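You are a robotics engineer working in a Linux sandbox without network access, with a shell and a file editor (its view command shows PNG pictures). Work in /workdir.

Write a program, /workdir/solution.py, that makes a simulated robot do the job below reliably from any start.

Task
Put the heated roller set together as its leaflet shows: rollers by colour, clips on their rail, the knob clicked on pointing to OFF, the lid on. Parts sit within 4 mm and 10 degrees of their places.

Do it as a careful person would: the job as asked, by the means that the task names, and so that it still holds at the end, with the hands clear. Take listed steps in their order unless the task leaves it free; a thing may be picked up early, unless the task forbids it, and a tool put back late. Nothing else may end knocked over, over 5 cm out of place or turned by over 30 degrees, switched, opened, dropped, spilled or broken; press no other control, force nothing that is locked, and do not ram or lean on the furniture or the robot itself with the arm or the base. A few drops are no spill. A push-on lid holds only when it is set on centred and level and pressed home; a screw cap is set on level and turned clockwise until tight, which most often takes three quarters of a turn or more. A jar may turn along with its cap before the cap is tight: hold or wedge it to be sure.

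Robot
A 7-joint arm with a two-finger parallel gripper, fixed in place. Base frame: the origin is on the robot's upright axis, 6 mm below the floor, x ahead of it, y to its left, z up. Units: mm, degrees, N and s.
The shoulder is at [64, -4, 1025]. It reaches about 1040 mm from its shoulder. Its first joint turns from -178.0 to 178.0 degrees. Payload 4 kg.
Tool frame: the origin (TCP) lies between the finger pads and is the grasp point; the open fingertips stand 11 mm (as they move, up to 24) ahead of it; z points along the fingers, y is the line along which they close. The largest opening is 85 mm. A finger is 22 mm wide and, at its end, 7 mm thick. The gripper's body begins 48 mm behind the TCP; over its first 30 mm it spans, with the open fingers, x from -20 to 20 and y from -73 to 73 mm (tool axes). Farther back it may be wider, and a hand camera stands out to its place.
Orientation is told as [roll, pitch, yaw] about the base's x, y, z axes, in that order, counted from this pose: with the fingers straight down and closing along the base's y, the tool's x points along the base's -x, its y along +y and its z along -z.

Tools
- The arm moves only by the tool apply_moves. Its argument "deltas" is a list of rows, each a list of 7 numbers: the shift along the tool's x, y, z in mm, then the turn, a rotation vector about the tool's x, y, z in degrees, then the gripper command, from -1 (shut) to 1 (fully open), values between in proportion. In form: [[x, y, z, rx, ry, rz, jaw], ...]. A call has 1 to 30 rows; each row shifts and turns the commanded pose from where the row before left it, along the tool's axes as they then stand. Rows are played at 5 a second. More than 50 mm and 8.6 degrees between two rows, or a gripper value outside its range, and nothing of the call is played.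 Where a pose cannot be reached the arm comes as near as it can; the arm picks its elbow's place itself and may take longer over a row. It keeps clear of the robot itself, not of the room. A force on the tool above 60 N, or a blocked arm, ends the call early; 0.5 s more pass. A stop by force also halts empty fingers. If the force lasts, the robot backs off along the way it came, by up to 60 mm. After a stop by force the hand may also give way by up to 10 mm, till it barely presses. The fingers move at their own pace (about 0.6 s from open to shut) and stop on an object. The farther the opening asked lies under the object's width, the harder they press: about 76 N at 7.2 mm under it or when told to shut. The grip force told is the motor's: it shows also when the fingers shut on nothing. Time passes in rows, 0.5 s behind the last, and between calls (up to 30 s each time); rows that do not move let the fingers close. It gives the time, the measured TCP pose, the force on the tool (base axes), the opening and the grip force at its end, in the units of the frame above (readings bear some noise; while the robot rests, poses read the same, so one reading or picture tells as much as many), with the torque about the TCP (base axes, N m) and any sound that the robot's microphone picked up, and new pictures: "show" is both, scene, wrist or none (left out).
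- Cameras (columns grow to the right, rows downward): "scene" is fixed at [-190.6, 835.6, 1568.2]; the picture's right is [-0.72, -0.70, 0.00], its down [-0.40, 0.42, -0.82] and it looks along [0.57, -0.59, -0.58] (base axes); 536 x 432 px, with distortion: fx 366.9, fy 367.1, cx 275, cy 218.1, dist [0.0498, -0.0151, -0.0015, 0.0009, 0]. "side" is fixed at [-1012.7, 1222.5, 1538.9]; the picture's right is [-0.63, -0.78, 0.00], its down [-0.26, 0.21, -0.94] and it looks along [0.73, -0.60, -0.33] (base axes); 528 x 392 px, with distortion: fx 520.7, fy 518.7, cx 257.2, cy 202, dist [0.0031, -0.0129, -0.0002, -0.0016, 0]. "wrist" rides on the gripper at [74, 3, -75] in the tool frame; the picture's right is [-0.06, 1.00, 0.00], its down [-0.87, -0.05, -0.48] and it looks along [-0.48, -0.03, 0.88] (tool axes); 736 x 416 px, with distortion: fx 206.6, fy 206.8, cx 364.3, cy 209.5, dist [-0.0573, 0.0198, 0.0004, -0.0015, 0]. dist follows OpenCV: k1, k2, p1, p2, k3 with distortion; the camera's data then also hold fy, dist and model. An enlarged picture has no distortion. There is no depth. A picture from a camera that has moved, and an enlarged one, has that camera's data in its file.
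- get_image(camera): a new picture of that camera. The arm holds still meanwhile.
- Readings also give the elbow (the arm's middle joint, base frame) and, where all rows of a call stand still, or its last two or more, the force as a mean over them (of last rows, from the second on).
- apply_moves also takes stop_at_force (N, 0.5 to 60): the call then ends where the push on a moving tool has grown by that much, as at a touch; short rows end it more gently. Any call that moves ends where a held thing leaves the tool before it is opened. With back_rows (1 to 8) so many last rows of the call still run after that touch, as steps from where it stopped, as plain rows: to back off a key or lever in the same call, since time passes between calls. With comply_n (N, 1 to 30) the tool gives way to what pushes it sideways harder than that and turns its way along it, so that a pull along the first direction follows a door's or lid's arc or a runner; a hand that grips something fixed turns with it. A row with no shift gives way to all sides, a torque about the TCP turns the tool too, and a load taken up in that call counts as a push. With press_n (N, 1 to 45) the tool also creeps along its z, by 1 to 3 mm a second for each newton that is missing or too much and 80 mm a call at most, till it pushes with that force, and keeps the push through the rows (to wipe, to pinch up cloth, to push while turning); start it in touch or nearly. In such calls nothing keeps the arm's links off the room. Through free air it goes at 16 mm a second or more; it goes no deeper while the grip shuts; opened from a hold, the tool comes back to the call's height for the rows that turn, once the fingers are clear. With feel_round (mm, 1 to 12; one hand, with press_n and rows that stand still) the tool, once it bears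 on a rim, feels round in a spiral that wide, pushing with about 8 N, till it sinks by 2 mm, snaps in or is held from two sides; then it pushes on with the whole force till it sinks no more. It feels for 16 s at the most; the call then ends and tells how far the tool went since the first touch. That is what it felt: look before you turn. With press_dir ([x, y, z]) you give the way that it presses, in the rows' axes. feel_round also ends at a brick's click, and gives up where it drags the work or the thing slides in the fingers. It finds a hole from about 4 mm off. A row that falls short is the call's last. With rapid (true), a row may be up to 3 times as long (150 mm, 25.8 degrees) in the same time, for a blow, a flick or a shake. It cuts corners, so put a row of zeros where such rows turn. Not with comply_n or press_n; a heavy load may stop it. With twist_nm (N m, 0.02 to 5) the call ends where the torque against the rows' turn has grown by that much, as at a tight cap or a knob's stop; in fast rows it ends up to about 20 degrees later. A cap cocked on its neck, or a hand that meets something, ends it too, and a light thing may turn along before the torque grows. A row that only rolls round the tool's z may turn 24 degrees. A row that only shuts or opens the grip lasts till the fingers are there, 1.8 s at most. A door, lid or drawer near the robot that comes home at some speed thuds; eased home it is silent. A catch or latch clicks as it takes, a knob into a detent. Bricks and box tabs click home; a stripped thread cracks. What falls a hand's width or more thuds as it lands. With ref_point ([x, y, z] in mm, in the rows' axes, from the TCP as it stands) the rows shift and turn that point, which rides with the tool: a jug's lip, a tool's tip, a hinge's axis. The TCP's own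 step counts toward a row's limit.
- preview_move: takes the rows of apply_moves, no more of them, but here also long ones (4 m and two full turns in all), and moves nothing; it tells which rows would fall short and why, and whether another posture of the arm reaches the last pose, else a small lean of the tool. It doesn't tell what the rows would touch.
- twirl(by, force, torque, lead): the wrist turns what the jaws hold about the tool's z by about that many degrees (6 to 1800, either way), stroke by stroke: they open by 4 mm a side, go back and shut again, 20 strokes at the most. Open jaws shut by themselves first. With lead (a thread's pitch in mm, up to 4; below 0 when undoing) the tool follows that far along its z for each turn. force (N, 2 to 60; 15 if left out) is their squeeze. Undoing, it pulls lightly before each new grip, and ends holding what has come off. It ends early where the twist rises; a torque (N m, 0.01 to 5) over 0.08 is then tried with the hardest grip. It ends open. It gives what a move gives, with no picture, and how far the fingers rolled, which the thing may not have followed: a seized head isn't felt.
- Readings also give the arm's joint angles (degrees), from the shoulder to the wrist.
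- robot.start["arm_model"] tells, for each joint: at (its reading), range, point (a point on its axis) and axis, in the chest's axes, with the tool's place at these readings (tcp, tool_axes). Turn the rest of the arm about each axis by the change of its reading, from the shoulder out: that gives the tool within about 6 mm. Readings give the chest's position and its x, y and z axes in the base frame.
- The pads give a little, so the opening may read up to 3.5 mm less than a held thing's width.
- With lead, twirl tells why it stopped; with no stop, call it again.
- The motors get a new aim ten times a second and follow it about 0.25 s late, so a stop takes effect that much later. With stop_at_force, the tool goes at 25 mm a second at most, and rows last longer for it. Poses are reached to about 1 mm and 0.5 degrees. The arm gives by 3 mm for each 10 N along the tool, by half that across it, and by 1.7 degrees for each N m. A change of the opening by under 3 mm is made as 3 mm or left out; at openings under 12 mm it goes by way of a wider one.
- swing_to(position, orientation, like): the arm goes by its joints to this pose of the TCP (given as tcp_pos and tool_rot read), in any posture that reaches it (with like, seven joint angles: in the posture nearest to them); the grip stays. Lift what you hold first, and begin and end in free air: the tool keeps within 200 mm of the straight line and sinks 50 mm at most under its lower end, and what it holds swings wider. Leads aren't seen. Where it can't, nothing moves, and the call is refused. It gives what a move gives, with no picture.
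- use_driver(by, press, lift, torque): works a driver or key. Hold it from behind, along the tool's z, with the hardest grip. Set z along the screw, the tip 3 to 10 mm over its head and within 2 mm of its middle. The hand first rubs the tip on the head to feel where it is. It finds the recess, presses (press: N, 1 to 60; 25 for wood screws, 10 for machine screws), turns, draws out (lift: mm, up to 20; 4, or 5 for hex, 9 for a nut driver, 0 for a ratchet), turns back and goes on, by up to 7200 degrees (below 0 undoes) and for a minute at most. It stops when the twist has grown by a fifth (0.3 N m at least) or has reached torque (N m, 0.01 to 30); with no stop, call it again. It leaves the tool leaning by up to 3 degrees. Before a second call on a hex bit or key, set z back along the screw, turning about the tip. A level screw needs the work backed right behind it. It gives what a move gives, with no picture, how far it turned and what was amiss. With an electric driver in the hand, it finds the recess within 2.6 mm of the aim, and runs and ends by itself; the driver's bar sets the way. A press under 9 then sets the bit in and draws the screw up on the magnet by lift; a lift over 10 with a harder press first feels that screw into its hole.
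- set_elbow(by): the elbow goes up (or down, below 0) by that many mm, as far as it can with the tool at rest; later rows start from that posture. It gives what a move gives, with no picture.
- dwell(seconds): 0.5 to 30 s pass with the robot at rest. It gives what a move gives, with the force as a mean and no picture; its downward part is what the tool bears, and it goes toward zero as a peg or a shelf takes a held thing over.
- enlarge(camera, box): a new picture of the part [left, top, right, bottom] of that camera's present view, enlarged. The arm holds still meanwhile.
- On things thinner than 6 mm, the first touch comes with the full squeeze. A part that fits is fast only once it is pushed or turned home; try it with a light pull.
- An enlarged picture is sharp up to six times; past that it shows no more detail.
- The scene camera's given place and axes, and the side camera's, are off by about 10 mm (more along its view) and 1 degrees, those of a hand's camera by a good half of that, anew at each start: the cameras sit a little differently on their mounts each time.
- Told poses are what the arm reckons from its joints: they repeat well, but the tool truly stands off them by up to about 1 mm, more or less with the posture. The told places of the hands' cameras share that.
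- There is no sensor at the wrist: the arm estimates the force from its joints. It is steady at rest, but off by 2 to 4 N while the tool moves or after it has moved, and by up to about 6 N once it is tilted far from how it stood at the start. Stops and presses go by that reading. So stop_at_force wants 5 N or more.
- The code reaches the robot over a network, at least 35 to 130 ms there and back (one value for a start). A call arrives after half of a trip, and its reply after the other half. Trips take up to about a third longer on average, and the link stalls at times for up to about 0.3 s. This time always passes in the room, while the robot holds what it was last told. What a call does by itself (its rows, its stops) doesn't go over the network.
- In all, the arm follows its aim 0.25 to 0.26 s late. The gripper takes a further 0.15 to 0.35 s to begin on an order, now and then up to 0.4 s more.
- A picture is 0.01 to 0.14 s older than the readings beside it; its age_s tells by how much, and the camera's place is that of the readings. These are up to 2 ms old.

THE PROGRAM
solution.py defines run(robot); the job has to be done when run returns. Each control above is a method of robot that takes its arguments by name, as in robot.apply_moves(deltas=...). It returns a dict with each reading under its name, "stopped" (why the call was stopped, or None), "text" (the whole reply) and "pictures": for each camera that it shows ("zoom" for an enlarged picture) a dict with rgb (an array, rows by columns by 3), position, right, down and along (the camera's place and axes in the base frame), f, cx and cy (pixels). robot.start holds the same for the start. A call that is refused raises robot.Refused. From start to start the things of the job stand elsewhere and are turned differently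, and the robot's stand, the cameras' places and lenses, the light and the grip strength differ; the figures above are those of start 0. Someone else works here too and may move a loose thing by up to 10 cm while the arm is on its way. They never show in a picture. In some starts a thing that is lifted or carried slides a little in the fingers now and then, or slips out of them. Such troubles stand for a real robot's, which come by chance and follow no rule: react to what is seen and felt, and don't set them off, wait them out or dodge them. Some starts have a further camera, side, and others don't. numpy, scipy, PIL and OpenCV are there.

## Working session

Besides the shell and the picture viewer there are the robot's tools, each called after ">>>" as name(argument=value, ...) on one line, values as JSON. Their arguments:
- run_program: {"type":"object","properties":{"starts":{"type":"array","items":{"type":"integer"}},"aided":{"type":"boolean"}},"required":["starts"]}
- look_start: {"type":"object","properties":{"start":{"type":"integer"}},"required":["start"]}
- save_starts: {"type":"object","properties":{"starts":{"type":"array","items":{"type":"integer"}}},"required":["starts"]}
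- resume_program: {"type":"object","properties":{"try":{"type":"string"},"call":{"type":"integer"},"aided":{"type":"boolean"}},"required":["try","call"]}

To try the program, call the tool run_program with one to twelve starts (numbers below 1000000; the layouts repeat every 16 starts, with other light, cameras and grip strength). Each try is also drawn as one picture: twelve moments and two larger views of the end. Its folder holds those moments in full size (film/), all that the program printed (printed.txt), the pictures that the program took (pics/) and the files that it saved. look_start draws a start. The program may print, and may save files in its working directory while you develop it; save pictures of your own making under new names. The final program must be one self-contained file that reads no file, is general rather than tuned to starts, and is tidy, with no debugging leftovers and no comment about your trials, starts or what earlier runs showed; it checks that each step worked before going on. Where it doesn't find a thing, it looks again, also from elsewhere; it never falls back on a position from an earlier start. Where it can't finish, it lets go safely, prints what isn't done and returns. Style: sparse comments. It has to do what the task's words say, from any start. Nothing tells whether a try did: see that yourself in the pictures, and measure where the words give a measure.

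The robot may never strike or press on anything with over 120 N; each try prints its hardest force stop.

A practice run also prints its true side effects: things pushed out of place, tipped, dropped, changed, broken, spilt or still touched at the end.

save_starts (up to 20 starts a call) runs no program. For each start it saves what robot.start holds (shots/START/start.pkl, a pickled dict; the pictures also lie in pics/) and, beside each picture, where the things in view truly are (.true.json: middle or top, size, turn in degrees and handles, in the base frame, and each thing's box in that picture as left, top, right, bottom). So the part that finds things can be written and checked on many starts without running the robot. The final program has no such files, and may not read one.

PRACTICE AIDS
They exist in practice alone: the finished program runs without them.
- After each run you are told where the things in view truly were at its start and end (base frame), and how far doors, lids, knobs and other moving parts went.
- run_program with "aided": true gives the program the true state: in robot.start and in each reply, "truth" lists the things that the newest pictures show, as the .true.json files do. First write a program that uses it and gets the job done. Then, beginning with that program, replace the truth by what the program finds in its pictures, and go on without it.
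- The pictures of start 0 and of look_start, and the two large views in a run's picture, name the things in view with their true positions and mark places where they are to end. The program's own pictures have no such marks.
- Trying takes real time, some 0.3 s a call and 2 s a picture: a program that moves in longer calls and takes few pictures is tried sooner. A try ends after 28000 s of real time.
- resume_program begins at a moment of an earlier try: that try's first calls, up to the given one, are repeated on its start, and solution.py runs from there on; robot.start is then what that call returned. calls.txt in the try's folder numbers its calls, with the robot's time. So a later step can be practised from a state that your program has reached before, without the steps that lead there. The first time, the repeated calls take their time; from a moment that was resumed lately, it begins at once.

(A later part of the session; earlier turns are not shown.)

```bash
cd /workdir && ls && cat dev/build.sh && wc -l src/*.py
```

```text
__pycache__
dev
pics
runs
shots
solution.py
src
start0
#!/bin/bash
# build.sh dev|inject|final
cd /workdir
if [ "$1" = dev ]; then cat src/*.py dev/tail.py > solution.py
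elif [ "$1" = inject ]; then cat src/*.py dev/tail.py dev/inject.py > solution.py
else cat src/*.py | grep -v '^ *note(' > solution.py; fi
python3 -m py_compile solution.py && python3 -m pyflakes solution.py 2>/dev/null; wc -l solution.py
   95 src/a_geometry.py
  278 src/b_models.py
  406 src/c_vision.py
  167 src/d_arm.py
  511 src/e_job.py
 1457 total
```

```bash
cd /workdir && cat src/a_geometry.py src/b_models.py
```

```text
"""Puts the heated roller set together: rollers by colour, clips, knob, lid.

Every thing is found by fitting the edges of a small 3D model to pictures of the hand camera.
The heater's rings serve to calibrate that camera and to measure the size of the set.
"""
from collections import namedtuple
from functools import lru_cache
from itertools import product

import cv2
import numpy as np
from numpy.linalg import inv, norm
from scipy import ndimage
from scipy.optimize import least_squares
from scipy.spatial import ConvexHull
from scipy.spatial.transform import Rotation


class Trouble(Exception):
    """A step did not work."""


class OutOfReach(Trouble):
    """The arm fell short of a pose."""


# ---------------------------------------------------------------- poses (4 x 4, mm, degrees)

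def frame(axes, origin=(0, 0, 0)):
    pose = np.eye(4)
    pose[:3, :3], pose[:3, 3] = axes, origin
    return pose


def shift(x=0.0, y=0.0, z=0.0):
    return frame(np.eye(3), (x, y, z))


def turn(x=0.0, y=0.0, z=0.0):
    return frame(cv2.Rodrigues(np.radians([x, y, z]))[0])


def spun(pose, yaw):
    return frame((turn(z=yaw) @ pose)[:3, :3], pose[:3, 3])


def raised(pose, height):
    return shift(z=height - pose[2, 3]) @ pose


def carry(pose, points):
    return np.asarray(points, float) @ pose[:3, :3].T + pose[:3, 3]


def turn_vector(pose):
    return Rotation.from_matrix(pose[:3, :3]).as_rotvec(degrees=True)


def apart(pose, other):
    return norm((pose - other)[:2, 3])


def bearing(vector):
    return np.degrees(np.arctan2(vector[1], vector[0]))


def wrap(angle, period=360):
    return (angle + period / 2) % period - period / 2


def unit(vectors):
    return vectors / np.maximum(norm(vectors, axis=-1, keepdims=True), 1e-9)


def tilt(pose):
    return float(np.degrees(np.arccos(np.clip(pose[2, 2], -1, 1))))


def grid(span, step, axes=((1, 0, 0), (0, 1, 0))):
    ticks = np.arange(-round(span / step), round(span / step) + 1) * step
    return np.stack(np.meshgrid(*[ticks] * len(axes)), -1).reshape(-1, len(axes)) @ np.array(axes, float)


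DOWN = frame(np.diag([-1.0, 1.0, -1.0]))


def hand_pose(position, yaw, lean=0.0):
    return shift(*position) @ turn(z=yaw) @ turn(y=lean) @ DOWN


def hand_yaw(poses):
    axes = poses @ DOWN
    return bearing((axes[..., 0, 0] + axes[..., 1, 1], axes[..., 1, 0] - axes[..., 0, 1]))


# ---------------------------------------------------------------- models, at the set's nominal size

# A cue weighs log R, G, B so that the inside of an outline scores higher than the outside.
LIGHT = (1 / 3, 1 / 3, 1 / 3)
DARK = (-1 / 3, -1 / 3, -1 / 3)
EITHER = (0.0, 0.0, 0.0)

Row = namedtuple('Row', 'name cue hue y radius slot')
ROWS = (Row('purple roller', (0.2, -1.0, 0.8), 60, 52, 18.0, (12.0, 4.5)),
        Row('pink roller', (0.5, -1.0, 0.5), 28, 0, 14.5, (9.0, 4.0)),
        Row('teal roller', (-1.0, 0.5, 0.5), 182, -44, 11.5, (7.0, 3.5)))
POST_X = (-84, -28, 28, 84)
BAY_X = (-85, -51, -17, 17, 51, 85)
RAIL_Y, DECK_Y, SHAFT, TRAY_RAILS = -80, -9.25, (69.6, -125), (-74.5, -123)
POST_Z, RAIL_Z, SHAFT_Z, PANEL_Z, TRAY_Z, TABLE_Z = 47, 20, 2, -8.5, -42.2, -46.7
ROLLER_HEIGHT, CLIP_HEIGHT, KNOB_HEIGHT, KNOB_RADIUS, LID_HEIGHT, HANDLE_TOP = 59.8, 39.3, 16, 13.5, 74.7, 98.6


def circle(x, y, z, radius, corners=48):
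    angles = np.arange(corners) * 2 * np.pi / corners
    return np.stack([x + radius * np.cos(angles), y + radius * np.sin(angles), np.full(corners, z)], 1)


def cylinder(x, y, radius, low, high):
    return np.vstack([circle(x, y, low, radius), circle(x, y, high, radius)])


def rectangle(x, y, z, a, b):
    return np.array([[x - a, y - b, z], [x + a, y - b, z], [x + a, y + b, z], [x - a, y + b, z]], float)


def cuboid(x, y, a, b, low, high, rounding=0.0):
    a, b = a - rounding, b - rounding
    return np.vstack([rectangle(x, y, low + rounding / 2, a, b), rectangle(x, y, high - rounding, a, b)])


class Shape:
    """A convex hull with rounded edges. With a cue its outline is sought; if opaque it hides others."""

    def __init__(self, points, cue=None, rounding=0.0, opaque=True):
        self.points, self.cue, self.rounding, self.opaque = points, cue, rounding, opaque
        self.middle = (points.min(0) + points.max(0)) / 2
        self.extent = norm(points - self.middle, axis=1).max() + rounding
        self.solid = np.ptp(points, axis=0).min() > 0.9
        if self.solid:
            self.planes = np.unique(ConvexHull(points).equations.round(5), axis=0)

    def hides(self, eye, points):
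        lengths = norm(points - eye, axis=1)
        rays = (points - eye) / lengths[:, None]
        offset = self.middle - eye
        hidden = offset @ offset - (rays @ offset) ** 2 < self.extent ** 2
        if hidden.any():
            slopes = rays[hidden] @ self.planes[:, :3].T + 1e-12
            crossing = (self.rounding - self.planes[:, :3] @ eye - self.planes[:, 3]) / slopes
            enter = np.where(slopes < 0, crossing, 0).max(1)
            leave = np.where(slopes > 0, crossing, np.inf).min(1)
            hidden[hidden] = enter < np.minimum(leave, lengths[hidden] - 1.2)
        return hidden


def scaled(shapes, size):
    return [Shape(s.points * size, s.cue, s.rounding * size, s.opaque) for s in shapes]


def bounds(shapes, pose):
    """The lowest and the highest corner of the box round a model."""
    points = np.vstack([carry(pose, shape.points) + side * shape.rounding for shape in shapes for side in (-1, 1)])
    return points.min(0), points.max(0)


def heater_shapes():
    shapes = [Shape(cuboid(0, DECK_Y, 113.3, 88.6, PANEL_Z, 0, 1.2), DARK, 1.2, opaque=False),
              Shape(cuboid(0, RAIL_Y, 103.9, 2.45, 0, RAIL_Z - 0.3, 0.8), LIGHT, 0.8),
              Shape(cylinder(*SHAFT, 2.85, PANEL_Z, SHAFT_Z), EITHER),
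              Shape(cylinder(18, SHAFT[1], 2.8, PANEL_Z, PANEL_Z + 1.2), DARK, opaque=False)]
    shapes += [Shape(cuboid(34 * i, RAIL_Y, 3.85, 5, 0, 11.8, 0.8), LIGHT, 0.8) for i in range(-3, 4)]
    for row in ROWS:
        a, b = row.slot[0] - 0.6, row.slot[1] - 0.5
        for x in POST_X:
            tip = rectangle(x, row.y, POST_Z - 0.2, a - 1.75, b - 1.75)
            shapes += [Shape(circle(x, row.y, 0, row.radius + 1.5), row.cue, opaque=False),
                       Shape(circle(x, row.y, 0, row.radius - 2.15), tuple(-c for c in row.cue), opaque=False),
                       Shape(np.vstack([cuboid(x, row.y, a, b, 0, POST_Z - 5.4), tip])),
                       Shape(tip, LIGHT, opaque=False)]
    return shapes


def roller_shapes(row):
    radius, top = row.radius - 0.1, ROLLER_HEIGHT
    slots = [Shape(rectangle(0, 0, z, row.slot[0] - 0.05, row.slot[1] - 0.05), DARK, opaque=False) for z in (0, top)]
    return [Shape(cylinder(0, 0, radius, top - 4, top), row.cue), Shape(cylinder(0, 0, radius, 0, 4), row.cue),
            Shape(cylinder(0, 0, radius - 1.2, 3, top - 3), row.cue), *slots]


def clip_shapes():
    shapes = [Shape(cuboid(0, 0, 11, 6.5, 18.3, 22.3, 0.7), LIGHT, 0.7)]
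    for side in (-1, 1):
        wing = [rectangle(0, side * y, z, 8, 0.36) for y, z in ((4.75, 22.3), (7, CLIP_HEIGHT - 1))]
        shapes += [Shape(np.vstack(wing), LIGHT, 1.0), Shape(cuboid(0, side * 4.8, 11, 1.75, 9.9, 18.3, 0.6), LIGHT, 0.6)]
        shapes += [Shape(cuboid(x, side * 4.8, 2, 1.7, 0.4, 11, 0.6), LIGHT, 0.6) for x in (-9, -3, 3, 9)]
    return shapes


def clip_ends():
    profiles = [((11, 0, 18.3), (11, 0, 22.3), 6.5)]
    for side in (-1, 1):
        profiles += [((11, side * 4.8, 0.4), (11, side * 4.8, 18.3), 1.6),
                     ((9, side * 4.75, 22.3), (9, side * 7.4, CLIP_HEIGHT), 1.3)]
    ends = [np.vstack([rectangle(end * x, y, z, 0, half) for x, y, z in line]) for *line, half in profiles for end in (-1, 1)]
    return [Shape(cuboid(0, 0, 8, 12, -4, CLIP_HEIGHT + 4))] + [Shape(points, LIGHT, opaque=False) for points in ends]


def knob_shapes():
    body = np.vstack([cylinder(0, 0, KNOB_RADIUS, 0, KNOB_HEIGHT - 1), circle(0, 0, KNOB_HEIGHT, KNOB_RADIUS - 1)])
    return [Shape(body, DARK), Shape(cuboid(7.9, 0, 5.2, 1.2, KNOB_HEIGHT, KNOB_HEIGHT + 0.6), LIGHT, opaque=False)]


def knob_core():
    rings = ((0, 4.2, DARK), (0, KNOB_RADIUS - 0.6, EITHER), (KNOB_HEIGHT, KNOB_RADIUS - 1, EITHER))
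    return [Shape(knob_shapes()[0].points, EITHER), *(Shape(circle(0, 0, z, r), cue, opaque=False) for z, r, cue in rings)]


def tray_shapes():
    rim = np.vstack([circle(x, y, 15.7, 10, 16) for x, y, _ in rectangle(0, 0, 0, 117.5, 143)])
    return [Shape(rim, EITHER, opaque=False)] + [Shape(cuboid(-40, y, 69.5, 2.5, 4.5, 24), EITHER) for y in TRAY_RAILS]


def tray_walls():
    walls = ((0, 154.5, 131, 2), (0, -154.5, 131, 2), (129, 0, 2, 156), (-129, 0, 2, 156))
    return [Shape(cuboid(0, 0, 127, 153, -50, TRAY_Z - TABLE_Z - 1))] + [Shape(cuboid(*wall, 0, 16)) for wall in walls]


def lid_shapes():
    return [Shape(cuboid(0, 0, 118, 93, 0, LID_HEIGHT), DARK, opaque=False),
            Shape(rectangle(0, 0, 0, 115.8, 90.8), LIGHT, opaque=False),
            Shape(cuboid(0, 0, 34.3, 8.25, LID_HEIGHT, HANDLE_TOP, 3), EITHER, 3)]


LEAFLET_ZONE = Shape(np.vstack([rectangle(0, 260, 0, 260, 140), rectangle(0, 295, 190, 260, 105)]), opaque=False)


def fingertip(opening):
    """How far the fingertips stand ahead of the TCP."""
    return float(np.sqrt(57.15 ** 2 - (opening / 2 - 5.4) ** 2)) - 33.0


def finger_sections(opening):
    """Cross sections of the fingers, from the tip back: pad, its backing, linkage."""
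    tip = fingertip(opening)
    pieces = (((0, 11, 7), (38, 11, 7)), ((4, 7, 8), (9, 7, 14.5), (33, 7, 14.5)), ((33, 9, 14.5), (52, 14, 31), (70, 19, 34)))
    return [[rectangle(0, side * (opening + thick) / 2, tip - back, half, thick / 2) for back, half, thick in piece]
            for side in (-1, 1) for piece in pieces]


def finger_shapes(opening):
    return [Shape(np.vstack(piece), rounding=0.3) for piece in finger_sections(opening)]


@lru_cache(maxsize=None)
def finger_points(opening):
    rings = [low + share * (high - low) for piece in finger_sections(opening)
             for low, high in zip(piece, piece[1:]) for share in (0, 0.25, 0.6)]
    return np.vstack([ring + share * (np.roll(ring, 1, 0) - ring) for ring in rings for share in (0, 0.25, 0.5, 0.75)])


# The middles of balls that fill the gripper's body, the camera and the wrist.
BALL = 8
HAND_BALLS = np.vstack([*product((-12, 0, 12), np.linspace(-65, 65, 10), (-56, -70)),
                        *product((58, 74, 90), np.linspace(-27, 27, 4), (-68, -94)),
                        *(circle(0, 0, z, 37, 14) for z in range(-86, -140, -16)),
                        *(circle(0, 0, z, 47, 14) for z in range(-150, -360, -30))])


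def clearances(clouds, models, limit=6.0):
    """For each cloud of points, how near it comes to any of the models, up to a limit."""
    def close_to(shapes, points):
        low, high = bounds(shapes, np.eye(4))
        return np.flatnonzero(((points > low - limit) & (points < high + limit)).all(1))

    points = np.reshape(clouds, (-1, 3))
    gaps = np.full(len(points), limit)
    for shapes, pose in models:
        local = carry(inv(pose), points)
        about = close_to(shapes, local)
        for shape in (s for s in shapes if s.solid and about.size):
            near = about[close_to([shape], local[about])]
            heights = local[near] @ shape.planes[:, :3].T + shape.planes[:, 3]
            gaps[near] = np.minimum(gaps[near], heights.max(1) - shape.rounding)
    return gaps.reshape(len(clouds), -1).min(1)


def hand_clearances(tools, openings, models):
    fingers = [carry(tool, finger_points(opening)) for tool, opening in zip(tools, openings)]
    balls = [carry(tool, HAND_BALLS) for tool in tools]
    return np.minimum(clearances(fingers, models), clearances(balls, models, BALL + 6.0) - BALL)


APPROACH, RELEASE = 8, 3.5  # how much wider than a part the fingers open in free space and over a seat
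Grip = namedtuple('Grip', 'pose width cost')
Kind = namedtuple('Kind', 'name shapes top height radius period seats entry squeeze grips core hull round topple side_grips')


def top_grips(height, width, depths, yaws):
    """Leaning and shallow grips cost more, and so do the yaws at which a roller is apt to spin between the pads."""
    return [Grip(hand_pose((0, 0, height - depth / 2), yaw, lean) @ shift(z=depth / 2 - fingertip(width)),
                 width, 0.06 * lean + 0.25 * (depths[0] - depth) + 1.5 * (yaw % 90 in (30, 60)))
            for yaw in yaws for lean in range(0, 56, 11) for depth in depths]


def side_grips(pinch, width, yaws):
    return [Grip(pinch @ hand_pose((0, 0, 0), yaw, lean) @ shift(aside, 0, depth - fingertip(width)),
                 width, 0.02 * abs(lean - 15) + 0.1 * abs(aside) + 0.3 * (7 - depth))
            for yaw in yaws for lean in range(-180, 180, 10) for aside in (-6, 0, 6) for depth in (7, 4.5, 2.5)]


def outlines(kind, pose):
    """The shapes by which a part is known in this pose."""
    return kind.core if (tilt(pose) > 5 if kind.round else abs(pose[2, 0]) > 0.8) else kind.shapes


def resting(kind, fall):
    """The pose of a part that is turned by fall and rests on the ground with its middle over the origin."""
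    low, high = bounds(kind.shapes, fall)
    return shift(*-(low + high)[:2] / 2, -low[2]) @ fall


def tumbles(kind, step):
    """The ways in which a part may lie, step degrees apart, with the middle of its hull at the origin."""
    rolls = [0] if kind.round else range(0, 180, step)
    return [turn(z=yaw) @ turn(y=lean) @ turn(z=roll) @ shift(*-kind.hull.middle)
            for lean in range(0, kind.topple + 1, step) for roll in (rolls if lean % 180 else [0])
            for yaw in range(0, 360, step)]


def make_kinds(size):
    """The parts in the leaflet's order.

    top: two figures on the part's top; period: its symmetry; seats: its places in the heater's frame;
    entry: how far over its seat it begins to slide on; width, depths, yaws: how it is gripped from above.
    After a fall it is known by its core shapes, leans by topple at the most, and is gripped at one of its pinches.
    """
    def kind(name, shapes, core, cue, top, height, radius, period, seats, entry, squeeze, width, depths, yaws, topple, pinches):
        shapes, core = scaled(shapes, size), scaled(core, size)
        hull = Shape(np.vstack([shape.points for shape in core if shape.cue]), cue, core[0].rounding)
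        return Kind(name, shapes, [Shape(size * points, cue) for points, cue in top], size * height, size * radius, period,
                    [frame(seat[:3, :3], size * seat[:3, 3]) for seat in seats], size * entry, squeeze,
                    top_grips(size * height, size * width, depths, yaws), core, hull, yaws is all_round, topple,
                    [grip for pose, across, sides in pinches
                     for grip in side_grips(frame(pose[:3, :3], size * pose[:3, 3]), size * across, sides)])

    all_round = range(0, 360, 15)
    rollers = [kind(row.name, roller_shapes(row), roller_shapes(row)[:3], row.cue,
                    top=[(circle(0, 0, 0, row.radius), np.add(row.cue, 0.12)), (rectangle(0, 0, 0, *row.slot), DARK)],
                    height=ROLLER_HEIGHT, radius=row.radius, period=180,
                    seats=[shift(x, row.y) for x in POST_X], entry=POST_Z,
                    squeeze=5.5, width=2 * row.radius, depths=(16, 11), yaws=all_round, topple=90,
                    pinches=[*((shift(z=z), 2 * row.radius, (0, 180)) for z in (54, 44, 33)),
                             (shift(z=30) @ turn(x=90), ROLLER_HEIGHT, (0,))]) for row in ROWS]
    clip = kind('clip', clip_shapes(), clip_ends(), LIGHT,
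                top=[(rectangle(0, y, 0, 9, 1.4), LIGHT) for y in (-7, 7)],
                height=CLIP_HEIGHT, radius=12, period=180, seats=[shift(x, RAIL_Y, 2) for x in BAY_X], entry=RAIL_Z - 2,
                squeeze=5, width=18, depths=(11, 8, 6), yaws=(90, 270), topple=180,
                pinches=[(shift(z=23), 22, (90, 270)), (shift(z=10), 22, (90, 270)), (shift(z=31), 16, (0, 180)),
                         (shift(z=12), 13, (0, 180)), (shift(z=19.7) @ turn(x=90), CLIP_HEIGHT, (0, 180))])
    knob = kind('knob', knob_shapes(), knob_core(), EITHER,
                top=[(circle(0, 0, 0, KNOB_RADIUS), DARK), (rectangle(7.9, 0, 0, 5.2, 1.3), LIGHT)],
                height=KNOB_HEIGHT, radius=KNOB_RADIUS, period=360,
                seats=[shift(*SHAFT, PANEL_Z + 0.5) @ turn(z=180)], entry=SHAFT_Z - PANEL_Z,
                squeeze=6.5, width=2 * KNOB_RADIUS, depths=(10, 8), yaws=all_round, topple=180,
                pinches=[(shift(z=10), 2 * KNOB_RADIUS, range(0, 360, 45))])
    lid = kind('lid', lid_shapes(), lid_shapes()[2:], LIGHT, top=[],
               height=HANDLE_TOP, radius=150, period=180,
               seats=[shift(0, DECK_Y, PANEL_Z)], entry=-PANEL_Z,
               squeeze=9, width=17.7, depths=(15, 10), yaws=(0, 180), topple=30, pinches=[])
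    return [*rollers, clip, knob, lid]
```

```bash
cd /workdir && cat src/c_vision.py
```

```text
# ---------------------------------------------------------------- vision

Fit = namedtuple('Fit', 'pose support')
Edges = namedtuple('Edges', 'points normals tangents cues')

# How far a fit may stray from its guess: three shifts (mm) and three turns (degrees).
FREE = (30, 30, 30, 10, 10, 10)
STANDING = (10, 10, 0.3, 0.02, 0.02, 20)
UPRIGHT = (10, 10, 1.5, 0.02, 0.02, 20)
SEATED = (5, 5, 0.5, 0.5, 0.5, 10)
GROUNDED = (5, 5, 0.02, 0.02, 0.02, 10)
GRIPPED = (0.3, 2, 0.02, 0.02, 0.02, 0.02)
SLID = (5, 0.5, 5, 0.2, 10, 1)


class View:
    """A picture with its camera. mount corrects the camera's told pose."""

    def __init__(self, picture, mount=np.eye(4), blockers=()):
        self.rgb = np.asarray(picture['rgb'], np.float32)
        self.size = np.array(self.rgb.shape[1::-1])
        self.focal = np.array([picture['f'], picture.get('fy', picture['f'])], float)
        self.centre = np.array([picture['cx'], picture['cy']], float)
        self.distortion = picture.get('dist')
        axes = np.array([picture['right'], picture['down'], picture['along']], float).T
        self.told = frame(Rotation.from_matrix(axes).as_matrix(), picture['position'])
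        self.pose = self.told @ mount
        self.eye = self.pose[:3, 3]
        self.blockers, self.gradients = list(blockers), {}
        self.clear = ~self.covered(self.blockers, 4)
        smooth = cv2.GaussianBlur(self.rgb, (0, 0), sigmaX=0.7, sigmaY=1.4)
        self.grain = float(np.quantile(norm(smooth[:, 2:] - smooth[:, :-2], axis=2), 0.4)) / 2

    def depth(self, points):
        return (np.asarray(points) - self.eye) @ self.pose[:3, 2]

    def project(self, points):
        local = (np.asarray(points) - self.eye) @ self.pose[:3, :3]
        flat = local[..., :2] / np.maximum(local[..., 2:], 1.0)
        if self.distortion is not None:
            k1, k2, p1, p2, k3 = self.distortion
            r2 = np.minimum((flat ** 2).sum(-1, keepdims=True), 9.0)
            skew = np.array([p2, p1])
            flat = flat * (1 + r2 * (k1 + r2 * (k2 + r2 * k3)) + 2 * (flat @ skew)[..., None]) + r2 * skew
        return flat * self.focal + self.centre

    def inside(self, pixels, margin=5):
        return ((pixels >= margin) & (pixels < self.size - 1 - margin)).all(-1)

    def sample(self, pixels):
        pixels = np.clip(pixels, -10, 1e4).astype(np.float32)
        return cv2.remap(self.rgb, pixels[..., 0], pixels[..., 1], cv2.INTER_LINEAR, borderMode=cv2.BORDER_REPLICATE)

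    def gradient(self, blur):
        if blur not in self.gradients:
            logs = cv2.GaussianBlur(np.log(self.rgb + 10), (0, 0), blur)
            self.gradients[blur] = np.stack([cv2.Sobel(logs, -1, 1, 0), cv2.Sobel(logs, -1, 0, 1)], 2) * (blur / 8)
            self.gradients[blur][~self.clear] = 0
        return self.gradients[blur]

    def covered(self, models, margin=0):
        """Which pixels these models (pairs of shapes and pose) take up."""
        mask = np.zeros(self.rgb.shape[:2], np.uint8)
        for shapes, pose in models:
            for shape in shapes:
                outline = cv2.convexHull(self.project(carry(pose, shape.points)).clip(-3e4, 3e4).astype(np.int32))
                cv2.fillConvexPoly(mask, outline, 1)
        return cv2.dilate(mask, np.ones((2 * margin + 1,) * 2, np.uint8)) > 0

    def blocked(self, points, blockers):
        hidden = np.zeros(len(points), bool)
        for shapes, pose in [*self.blockers, *blockers]:
            eye, local = carry(inv(pose), self.eye), carry(inv(pose), points)
            for shape in (s for s in shapes if s.opaque):
                hidden |= shape.hides(eye, local)
        return hidden

    def lookup(self, mask, points):
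        pixels = self.project(points)
        inside = self.inside(pixels, 0)
        pixels = np.rint(pixels * inside[..., None]).astype(int)
        return mask[pixels[..., 1], pixels[..., 0]] & inside

    def plan(self, middle, span, step):
        """The picture redrawn on the level plane through middle: places, log colours, and which are in view."""
        places = grid(span, step) + middle
        places = places.reshape(round(len(places) ** 0.5), -1, 3)
        return places, np.log(self.sample(self.project(places)) + 10), self.lookup(self.clear, places)

    def colour_share(self, logs, hue):
        """From 0 to 1: how clearly log colours have this hue, against the picture's own grey."""
        def chroma(values):
            return (values[..., 0] - values[..., 1]) + 1j * (values[..., 2] - values[..., 1])
        small = self.rgb[::4, ::4]
        seen, grey = chroma(np.log(small[small.mean(-1) >= 0.6 * small.mean()] + 10)), 0
        for width in (0.2, 0.15, 0.1, 0.1):
            grey = np.average(seen, weights=np.exp(-abs((seen - grey) / width) ** 2) + 1e-12)
        colour = chroma(logs) - grey * min(1, 0.15 / (abs(grey) + 1e-9))
        off = abs(wrap(np.angle(colour, deg=True) - hue))
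        return np.clip((abs(colour) - 0.15) / 0.2, 0, 1) * np.clip((24 - off) / 12, 0, 1)


def visible_edges(view, shapes, pose, blockers=(), spacing=5.0):
    """Points along the outlines that the camera can see, in the model's own frame."""
    if isinstance(shapes, Edges):
        return shapes
    eye = carry(inv(pose), view.eye)
    pieces, owners = [np.zeros((0, 12))], [np.zeros(0, int)]
    for index, shape in enumerate(shapes):
        local = carry(inv(view.pose) @ pose, shape.points)
        if shape.cue is None or local[:, 2].min() < 15:
            continue
        flat = (local[:, :2] / local[:, 2:] * view.focal).astype(np.float32)
        first = cv2.convexHull(flat, returnPoints=False)[:, 0]
        second = np.roll(first, -1)
        lengths = norm(flat[second] - flat[first], axis=1)
        ends = np.r_[0, np.cumsum(lengths)]
        stations = np.arange(spacing / 2, min(ends[-1], 8000), spacing)
        side = np.searchsorted(ends, stations) - 1
        a, b = shape.points[first[side]], shape.points[second[side]]
        normals = unit(np.cross(a - eye, b - eye))
        normals *= np.sign(((a - shape.middle) * normals).sum(1, keepdims=True))
        points = a + (b - a) * ((stations - ends[side]) / lengths[side])[:, None] + shape.rounding * normals
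        piece = np.hstack([points, normals, unit(b - a), np.tile(shape.cue, (len(a), 1))])
        pieces.append(piece[view.inside(view.project(carry(pose, points)))])
        owners.append(np.full(len(pieces[-1]), index))
    table, owners = np.vstack(pieces), np.tile(np.concatenate(owners), 2)
    probes = np.vstack([table[:, :3] + 0.5 * table[:, 3:6], table[:, :3] - 0.5 * table[:, 3:6]])
    hidden = np.zeros(len(probes), bool)
    behind = eye + 2 * (probes[:len(table)] - eye)
    inner = np.zeros(len(table), bool)
    for index, shape in enumerate(shapes):
        if shape.opaque:
            hidden |= shape.hides(eye, probes) & (owners != index)
            inner |= shape.hides(eye, behind)
    # In front of the thing itself an edge may be lighter or darker, and it shows no change of hue.
    inner &= np.array([shape.opaque for shape in shapes])[owners[:len(table)]]
    hidden[:len(table)] |= inner & (np.ptp(table[:, 9:], axis=1) > 0.5)
    table[inner, 9:] = EITHER
    hidden |= view.blocked(carry(pose, probes), blockers)
    return Edges(*np.hsplit(table[~hidden.reshape(2, -1).any(0)], 4))


def edge_pixels(view, edges, pose):
    """Where edges lie in the picture, and their outward directions there."""
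    pixels = view.project(carry(pose, edges.points))
    along = unit(view.project(carry(pose, edges.points + 0.1 * edges.tangents)) - pixels)
    outward = view.project(carry(pose, edges.points + 0.1 * edges.normals)) - pixels
    return pixels, unit(outward - along * (outward * along).sum(1, keepdims=True))


def match_edges(view, edges, pose, reach):
    """For each model edge the best picture edge within reach pixels: its place, direction, and whether there is one."""
    pixels, outward = edge_pixels(view, edges, pose)
    steps = np.arange(-reach - 3, reach + 3.1, 0.5)
    lines = pixels[:, None] + steps[:, None] * outward[:, None]
    along = (outward[:, ::-1] * (1, -1))[:, None]
    profiles = np.mean([view.sample(lines + offset * along) for offset in (-2, -1, 0, 1, 2)], 0)
    slope = 2 * ndimage.gaussian_filter1d(profiles, 1.6, axis=1, order=1)
    relative = slope / (ndimage.gaussian_filter1d(profiles, 3, axis=1) + 12)
    contrast = np.where(edges.cues.any(1)[:, None], -(relative * edges.cues[:, None]).sum(2), norm(relative, axis=2) / 2)
    strength = norm(slope, axis=2)
    peaks = (strength >= np.roll(strength, 1, 1)) & (strength > np.roll(strength, -1, 1)) & (abs(steps) <= reach)
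    peaks &= strength > 2.5 * view.grain
    merit = np.sqrt(np.where(peaks & (contrast > 0.015), contrast, 0)) * np.exp(-0.7 * (steps / reach) ** 2)
    each, best = np.arange(len(pixels)), merit.argmax(1).clip(1, len(steps) - 2)
    before, peak, after = (strength[each, best + k] for k in (-1, 0, 1))
    offsets = steps[best] + np.clip(0.25 * (before - after) / np.minimum(before - 2 * peak + after, -1e-6), -0.5, 0.5)
    return pixels + offsets[:, None] * outward, outward, merit[each, best] > 0


def refine(views, shapes, guess, freedom=STANDING, blockers=(), reaches=(7, 4, 2.5), axes=np.eye(3)):
    """Fits a model's pose to one view or several. Its support is the share of its edges that the worst view bears out."""
    views = [views] if isinstance(views, View) else views
    middles = shapes.points if isinstance(shapes, Edges) else [shape.middle for shape in shapes]
    pivot = frame(axes, carry(guess, np.mean(middles, 0)))
    local = inv(pivot) @ guess
    prior, change, support = np.diag(1 / np.square(freedom, dtype=float)), np.zeros(6), 0.0

    def moved(by):
        return pivot @ shift(*by[:3]) @ turn(*by[3:]) @ local

    for reach in reaches:
        seen = [(view, visible_edges(view, shapes, moved(change), blockers, 4.0)) for view in views]
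        if min(len(edges.points) for _, edges in seen) < 12:
            return Fit(guess, 0.0)
        matches = [match_edges(view, edges, moved(change), reach) for view, edges in seen]
        targets, outward, found = map(np.concatenate, zip(*matches))

        def misses(by):
            pixels = np.vstack([view.project(carry(moved(by), edges.points)) for view, edges in seen])
            return ((pixels - targets) * outward).sum(1)

        slopes = np.stack([misses(change + nudge) - misses(change) for nudge in 0.01 * np.eye(6)], 1) / 0.01
        for tolerance in np.geomspace(reach / 2, max(reach / 6, 0.5), 5):
            miss = misses(change)
            weighted = slopes.T * (0.25 * found / (1 + (miss / tolerance) ** 2) ** 2)
            change = change - np.linalg.solve(weighted @ slopes + prior, weighted @ miss + prior @ change)
        ends = np.cumsum([len(edges.points) for _, edges in seen])[:-1]
        support = min(map(np.mean, np.split(found & (abs(misses(change)) < 1.2), ends)))
    return Fit(moved(change), support)


def imprint(view, shapes, pose, blockers=()):
    """The model's edges that a picture shows, each moved to just where it is seen. They serve as a model in turn."""
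    edges = visible_edges(view, shapes, pose, (), 4.0)
    hidden = view.blocked(carry(pose, edges.points), blockers)
    targets, outward, found = match_edges(view, edges, pose, 3)
    pixels, nudged = (view.project(carry(pose, edges.points + step * edges.normals)) for step in (0, 1))
    offsets = ((targets - pixels) * outward).sum(1) / ((nudged - pixels) * outward).sum(1)
    edges = edges._replace(points=edges.points + (offsets * ~hidden)[:, None] * edges.normals, cues=0 * edges.cues)
    return Edges(*(column[found | hidden] for column in edges))


def agreement(view, shapes, pose, offsets, blur, blockers):
    """For each offset of a pose, from -1 to 1, how well the picture's gradients follow the model's outlines."""
    edges = visible_edges(view, shapes, pose, blockers, max(4.0, 1.5 * blur))
    if len(edges.points) < 12:
        return np.zeros(len(offsets))
    edges = Edges(*(column[::1 + len(column) // 200] for column in edges))
    pixels = view.project(carry(pose, edges.points) + offsets[:, None])
    inside = view.inside(pixels, 0)
    pixels = np.rint(pixels * inside[..., None]).astype(int)
    signed = edges.cues.any(1)
    cues = np.where(signed[:, None], edges.cues, LIGHT).astype(np.float32)
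    slope = np.einsum('opdc,pc->opd', view.gradient(blur)[pixels[..., 1], pixels[..., 0]], cues)
    across, steepness = -(slope * edge_pixels(view, edges, pose)[1]).sum(2), norm(slope, axis=2)
    return (inside * np.where(signed, across, 2 * abs(across) - steepness) / (steepness + 0.03)).mean(1)


def search(views, shapes, poses, offsets, step, blockers=(), keep=3):
    """Tries each pose at each offset (step mm apart) against one view or several; gives the best few."""
    views, results = [views] if isinstance(views, View) else views, []
    blurs = [round(max(1.0, 0.5 * step * view.focal[0] / max(view.depth(poses[0][:3, 3]), 50)), 1) for view in views]
    for pose in poses:
        scores = np.min([agreement(view, shapes, pose, offsets, blur, blockers) for view, blur in zip(views, blurs)], 0)
        results.append(Fit(shift(*offsets[scores.argmax()]) @ pose, float(scores.max())))
    return sorted(results, key=lambda fit: -fit.support)[:keep]


def best_fit(fits):
    return max(fits, key=lambda fit: fit.support, default=Fit(np.eye(4), 0.0))


def locate(views, shapes, guess, span, step, yaws, freedom=STANDING, blockers=()):
    """Seeks a model within span of a guess and at these further yaws, from coarse to fine."""
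    fits = []
    nudges = np.arange(-1, 2) * (yaws[1] - yaws[0]) / 3
    for rough in search(views, shapes, [spun(guess, yaw) for yaw in yaws], grid(span, step), step, blockers):
        poses = [spun(rough.pose, yaw) for yaw in nudges]
        for close in search(views, shapes, poses, grid(1.3 * step, step / 3), step / 3, blockers, 1):
            fits.append(refine(views, shapes, close.pose, freedom, blockers))
        if best_fit(fits).support > 0.85:
            break
    return best_fit(fits)


def summits(image, apart, count):
    rows, columns = np.nonzero((image == ndimage.maximum_filter(image, apart)) & (image > 0))
    order = np.argsort(-image[rows, columns])[:count]
    return rows[order], columns[order]


def find_rings(view, shapes, middle, span):
    """The pose that an empty heater of nominal size would need to show this pattern of rings."""
    places, logs, inside = view.plan(middle, span, 1.0)
    spots = np.array([[complex(x, row.y) for x in POST_X] for row in ROWS])
    radii = norm(grid(32, 1), axis=1).reshape(65, 65)
    guesses = []
    for zoom in np.geomspace(0.6, 1.35, 11):
        answers = []
        for row in ROWS:
            off = radii - zoom * (row.radius - 0.3)
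            narrow, wide = np.exp(-(off / 2) ** 2), np.exp(-(off / 5) ** 2)
            answer = cv2.filter2D(logs @ np.float32(row.cue), -1, narrow / narrow.sum() - wide / wide.sum())
            answers.append(answer * inside)
        rows, columns = summits(answers[1], 15, 14)
        peaks = columns + 1j * rows
        answers = np.sqrt(ndimage.maximum_filter(np.array(answers), (1, 3, 3)).clip(0))
        for a in peaks:
            for b in peaks:
                for i, j in ((0, 1), (1, 2), (2, 3), (0, 2), (1, 3), (0, 3)):
                    factor = (b - a) / (POST_X[j] - POST_X[i])
                    if abs(abs(factor) / zoom - 1) < 0.06:
                        seen = a + factor * (spots - POST_X[i])
                        r, c = (np.rint(v).astype(int).clip(0, len(places) - 1) for v in (seen.imag, seen.real))
                        guesses.append((answers[np.arange(3)[:, None], r, c].mean(), a - factor * POST_X[i], factor))
    fits = []
    for _, origin, factor in sorted(guesses, key=lambda guess: -guess[0])[:3]:
        place = places[0, 0] + (origin.real, origin.imag, 0)
        guess = shift(*(view.eye + (place - view.eye) / abs(factor))) @ turn(z=np.angle(factor, deg=True))
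        fits.append(refine(view, shapes, guess, FREE, reaches=(6, 4, 3, 2.5)))
    return best_fit(fits)


def calibrate(sightings):
    """Camera mount, heater pose and size of the set from views with their nominal heater poses; also each view's misfit."""
    marks = np.vstack([rectangle(0, DECK_Y, 0, 100, 75), rectangle(0, 0, POST_Z / 2, 50, 40)])

    def unpack(x):
        return shift(*x[:3]) @ turn(*x[3:6]), shift(*x[6:9]) @ turn(z=x[9]), x[10]

    def misses(x):
        mount, heater, size = unpack(x)
        return np.array([(carry(inv(view.told @ mount) @ heater, size * marks)
                          - size * carry(inv(view.pose) @ pose, marks)) * (1, 1, 0.4) for view, pose in sightings])

    def residuals(x):
        return np.r_[misses(x).ravel() / 0.5, x[:6] / (4, 4, 9, 0.6, 0.6, 0.6), (x[10] - 0.93) / 0.1]

    first = sightings[0][1]
    x = least_squares(residuals, np.r_[np.zeros(6), first[:3, 3], bearing(first[:, 0]), 1.0], x_scale='jac').x
    return (*unpack(x), norm(misses(x), axis=2).mean(1))


def coloured_patch(view, height):
    """Roughly where purple and pink lie close together, or None."""
    places, logs, inside = view.plan(np.array([0, 0, height]), 1000, 4.0)
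    purple, pink = (ndimage.gaussian_filter(view.colour_share(logs, row.hue) * inside, 12) for row in ROWS[:2])
    both = np.sqrt(purple * pink)
    return places[np.unravel_index(both.argmax(), both.shape)] if both.max() > 0.01 else None


def find_parts(view, kind, floor, span, blockers=()):
    """Upright parts of one kind within span of a place on their floor, found by the figures on their tops."""
    places, logs, inside = view.plan(floor + (0, 0, kind.height), span, 0.8)
    logs = cv2.GaussianBlur(logs, (0, 0), 1.0)
    inside = ndimage.binary_erosion(inside & ~view.lookup(view.covered(blockers), places), iterations=2)
    sinks = []
    for figure in kind.top:
        slope = np.array(np.gradient(logs @ np.float32(figure.cue)))
        field = inside * slope / (norm(slope, axis=0) + 0.03)
        sinks.append(-np.gradient(field[0], axis=0) - np.gradient(field[1], axis=1))
    yaws, scores = range(0, kind.period, 10), []
    for yaw in yaws:
        answers = []
        for figure, sink in zip(kind.top, sinks):
            outline = carry(turn(z=yaw), figure.points)[:, :2].astype(np.float32) / 0.8
            fine = cv2.fillConvexPoly(np.zeros((255, 255), np.float32), np.rint(5 * outline + 127).astype(np.int32), 1.0)
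            kernel = cv2.resize(fine, (51, 51), interpolation=cv2.INTER_AREA) / cv2.arcLength(outline, True)
            answers.append(cv2.filter2D(sink, -1, kernel).clip(0))
        scores.append(np.sqrt(np.prod(answers, 0)))
    scores, found = np.array(scores), []
    for row, column in zip(*summits(scores.max(0) - 0.42, 15, len(kind.seats) + 4)):
        guess = shift(*places[row, column, :2], floor[2]) @ turn(z=yaws[scores[:, row, column].argmax()])
        if all(apart(guess, other.pose) > 1.3 * kind.radius for other in found):
            others = [*blockers, *((kind.shapes, fit.pose) for fit in found)]
            fit = refine(view, kind.shapes, guess, UPRIGHT, others, (4, 3, 2.5))
            support = (fit.support + scores[:, row, column].max()) / 2
            if support > 0.62:
                found.append(Fit(fit.pose, support))
    return sorted(found, key=lambda fit: -fit.support)


def spot_strays(view, kind, middle, span, ground):
    """Places within span of middle that show the outline of such a part. ground tells the height under any places."""
    poses, guesses, places = tumbles(kind, 30), [], []
    for tile in grid(span - 20, 40) + middle:
        tile[2] = ground(tile) + kind.hull.middle[2] - kind.height / 4
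        guesses += search(view, [kind.hull], [shift(*tile) @ pose for pose in poses], grid(20, 4), 4, keep=1)
    for guess in sorted(guesses, key=lambda guess: norm(guess.pose[:2, 3] - middle[:2]) / 1500 - guess.support):
        place = carry(guess.pose, kind.hull.middle)
        if guess.support > 0.45 and all(norm(place[:2] - other[:2]) > 30 for other in places):
            places.append(place)
            note('  spot', place, guess.support) if len(places) < 8 else None
    return places


def fit_resting(views, kind, floor, blockers):
    """The pose of a part that rests near this place on level ground, on any of its faces."""
    fits = []
    for fall in (np.eye(4), turn(x=90), turn(y=90), turn(x=180))[:1 + kind.topple // 60]:
        poses = [shift(*floor) @ turn(z=yaw) @ resting(kind, fall) for yaw in range(0, 360, 8)]
        for guess in search(views, outlines(kind, fall), poses, grid(18, 1.5), 1.5):
            fits.append(refine(views, outlines(kind, fall), guess.pose, UPRIGHT, blockers))
    return best_fit(fits)


def fit_leaning(views, kind, middle, blockers):
    """The pose of a part that lies near middle at any angle: by its hull first, then by its details."""
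    def details(pose):
        return kind.core if kind.name == 'lid' else outlines(kind, pose)

    coarse = [kind.hull, *(shape for shape in kind.core if kind.round and not shape.opaque)]
    offsets = np.vstack([grid(16, 4) + (0, 0, height) for height in range(-40, 56, 8)])
    poses = [shift(*middle) @ pose for pose in tumbles(kind, 30)]
    middle = carry(search(views, coarse, poses, offsets, 4, keep=1)[0].pose, kind.hull.middle)
    poses = [shift(*middle) @ pose for pose in tumbles(kind, 15)]
    poses = [guess.pose for guess in search(views, coarse, poses, grid(6, 3, np.eye(3)), 3, keep=len(poses) // 12)]
    guesses = [search(views, details(pose), [pose], grid(3.6, 1.2, np.eye(3)), 1.2, blockers)[0] for pose in poses]
    fits = [refine(views, details(guess.pose), guess.pose, FREE, blockers, (10, 7, 5, 4, 2.5))
            for guess in sorted(guesses, key=lambda guess: -guess.support)[:12]]
    if kind.name == 'lid':
        return refine(views, kind.shapes, best_fit(fits).pose, FREE, (), (14, 10, 7, 4, 2.5))
    inner = np.vstack([kind.hull.middle + share * (kind.hull.points - kind.hull.middle) for share in (0.3, 0.8)])
    return best_fit([fit for fit in fits if tilt(fit.pose) > 5 and clearances([carry(fit.pose, inner)], blockers) > -2.6])


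def fit_stray(views, kind, middle, ground, blockers):
    fit = fit_resting(views, kind, (*middle[:2], ground), blockers)
    if fit.support > 0.7:
        return fit
    leaning = fit_leaning(views, kind, middle, blockers)
    return leaning if leaning.support > fit.support + 0.08 else fit
```

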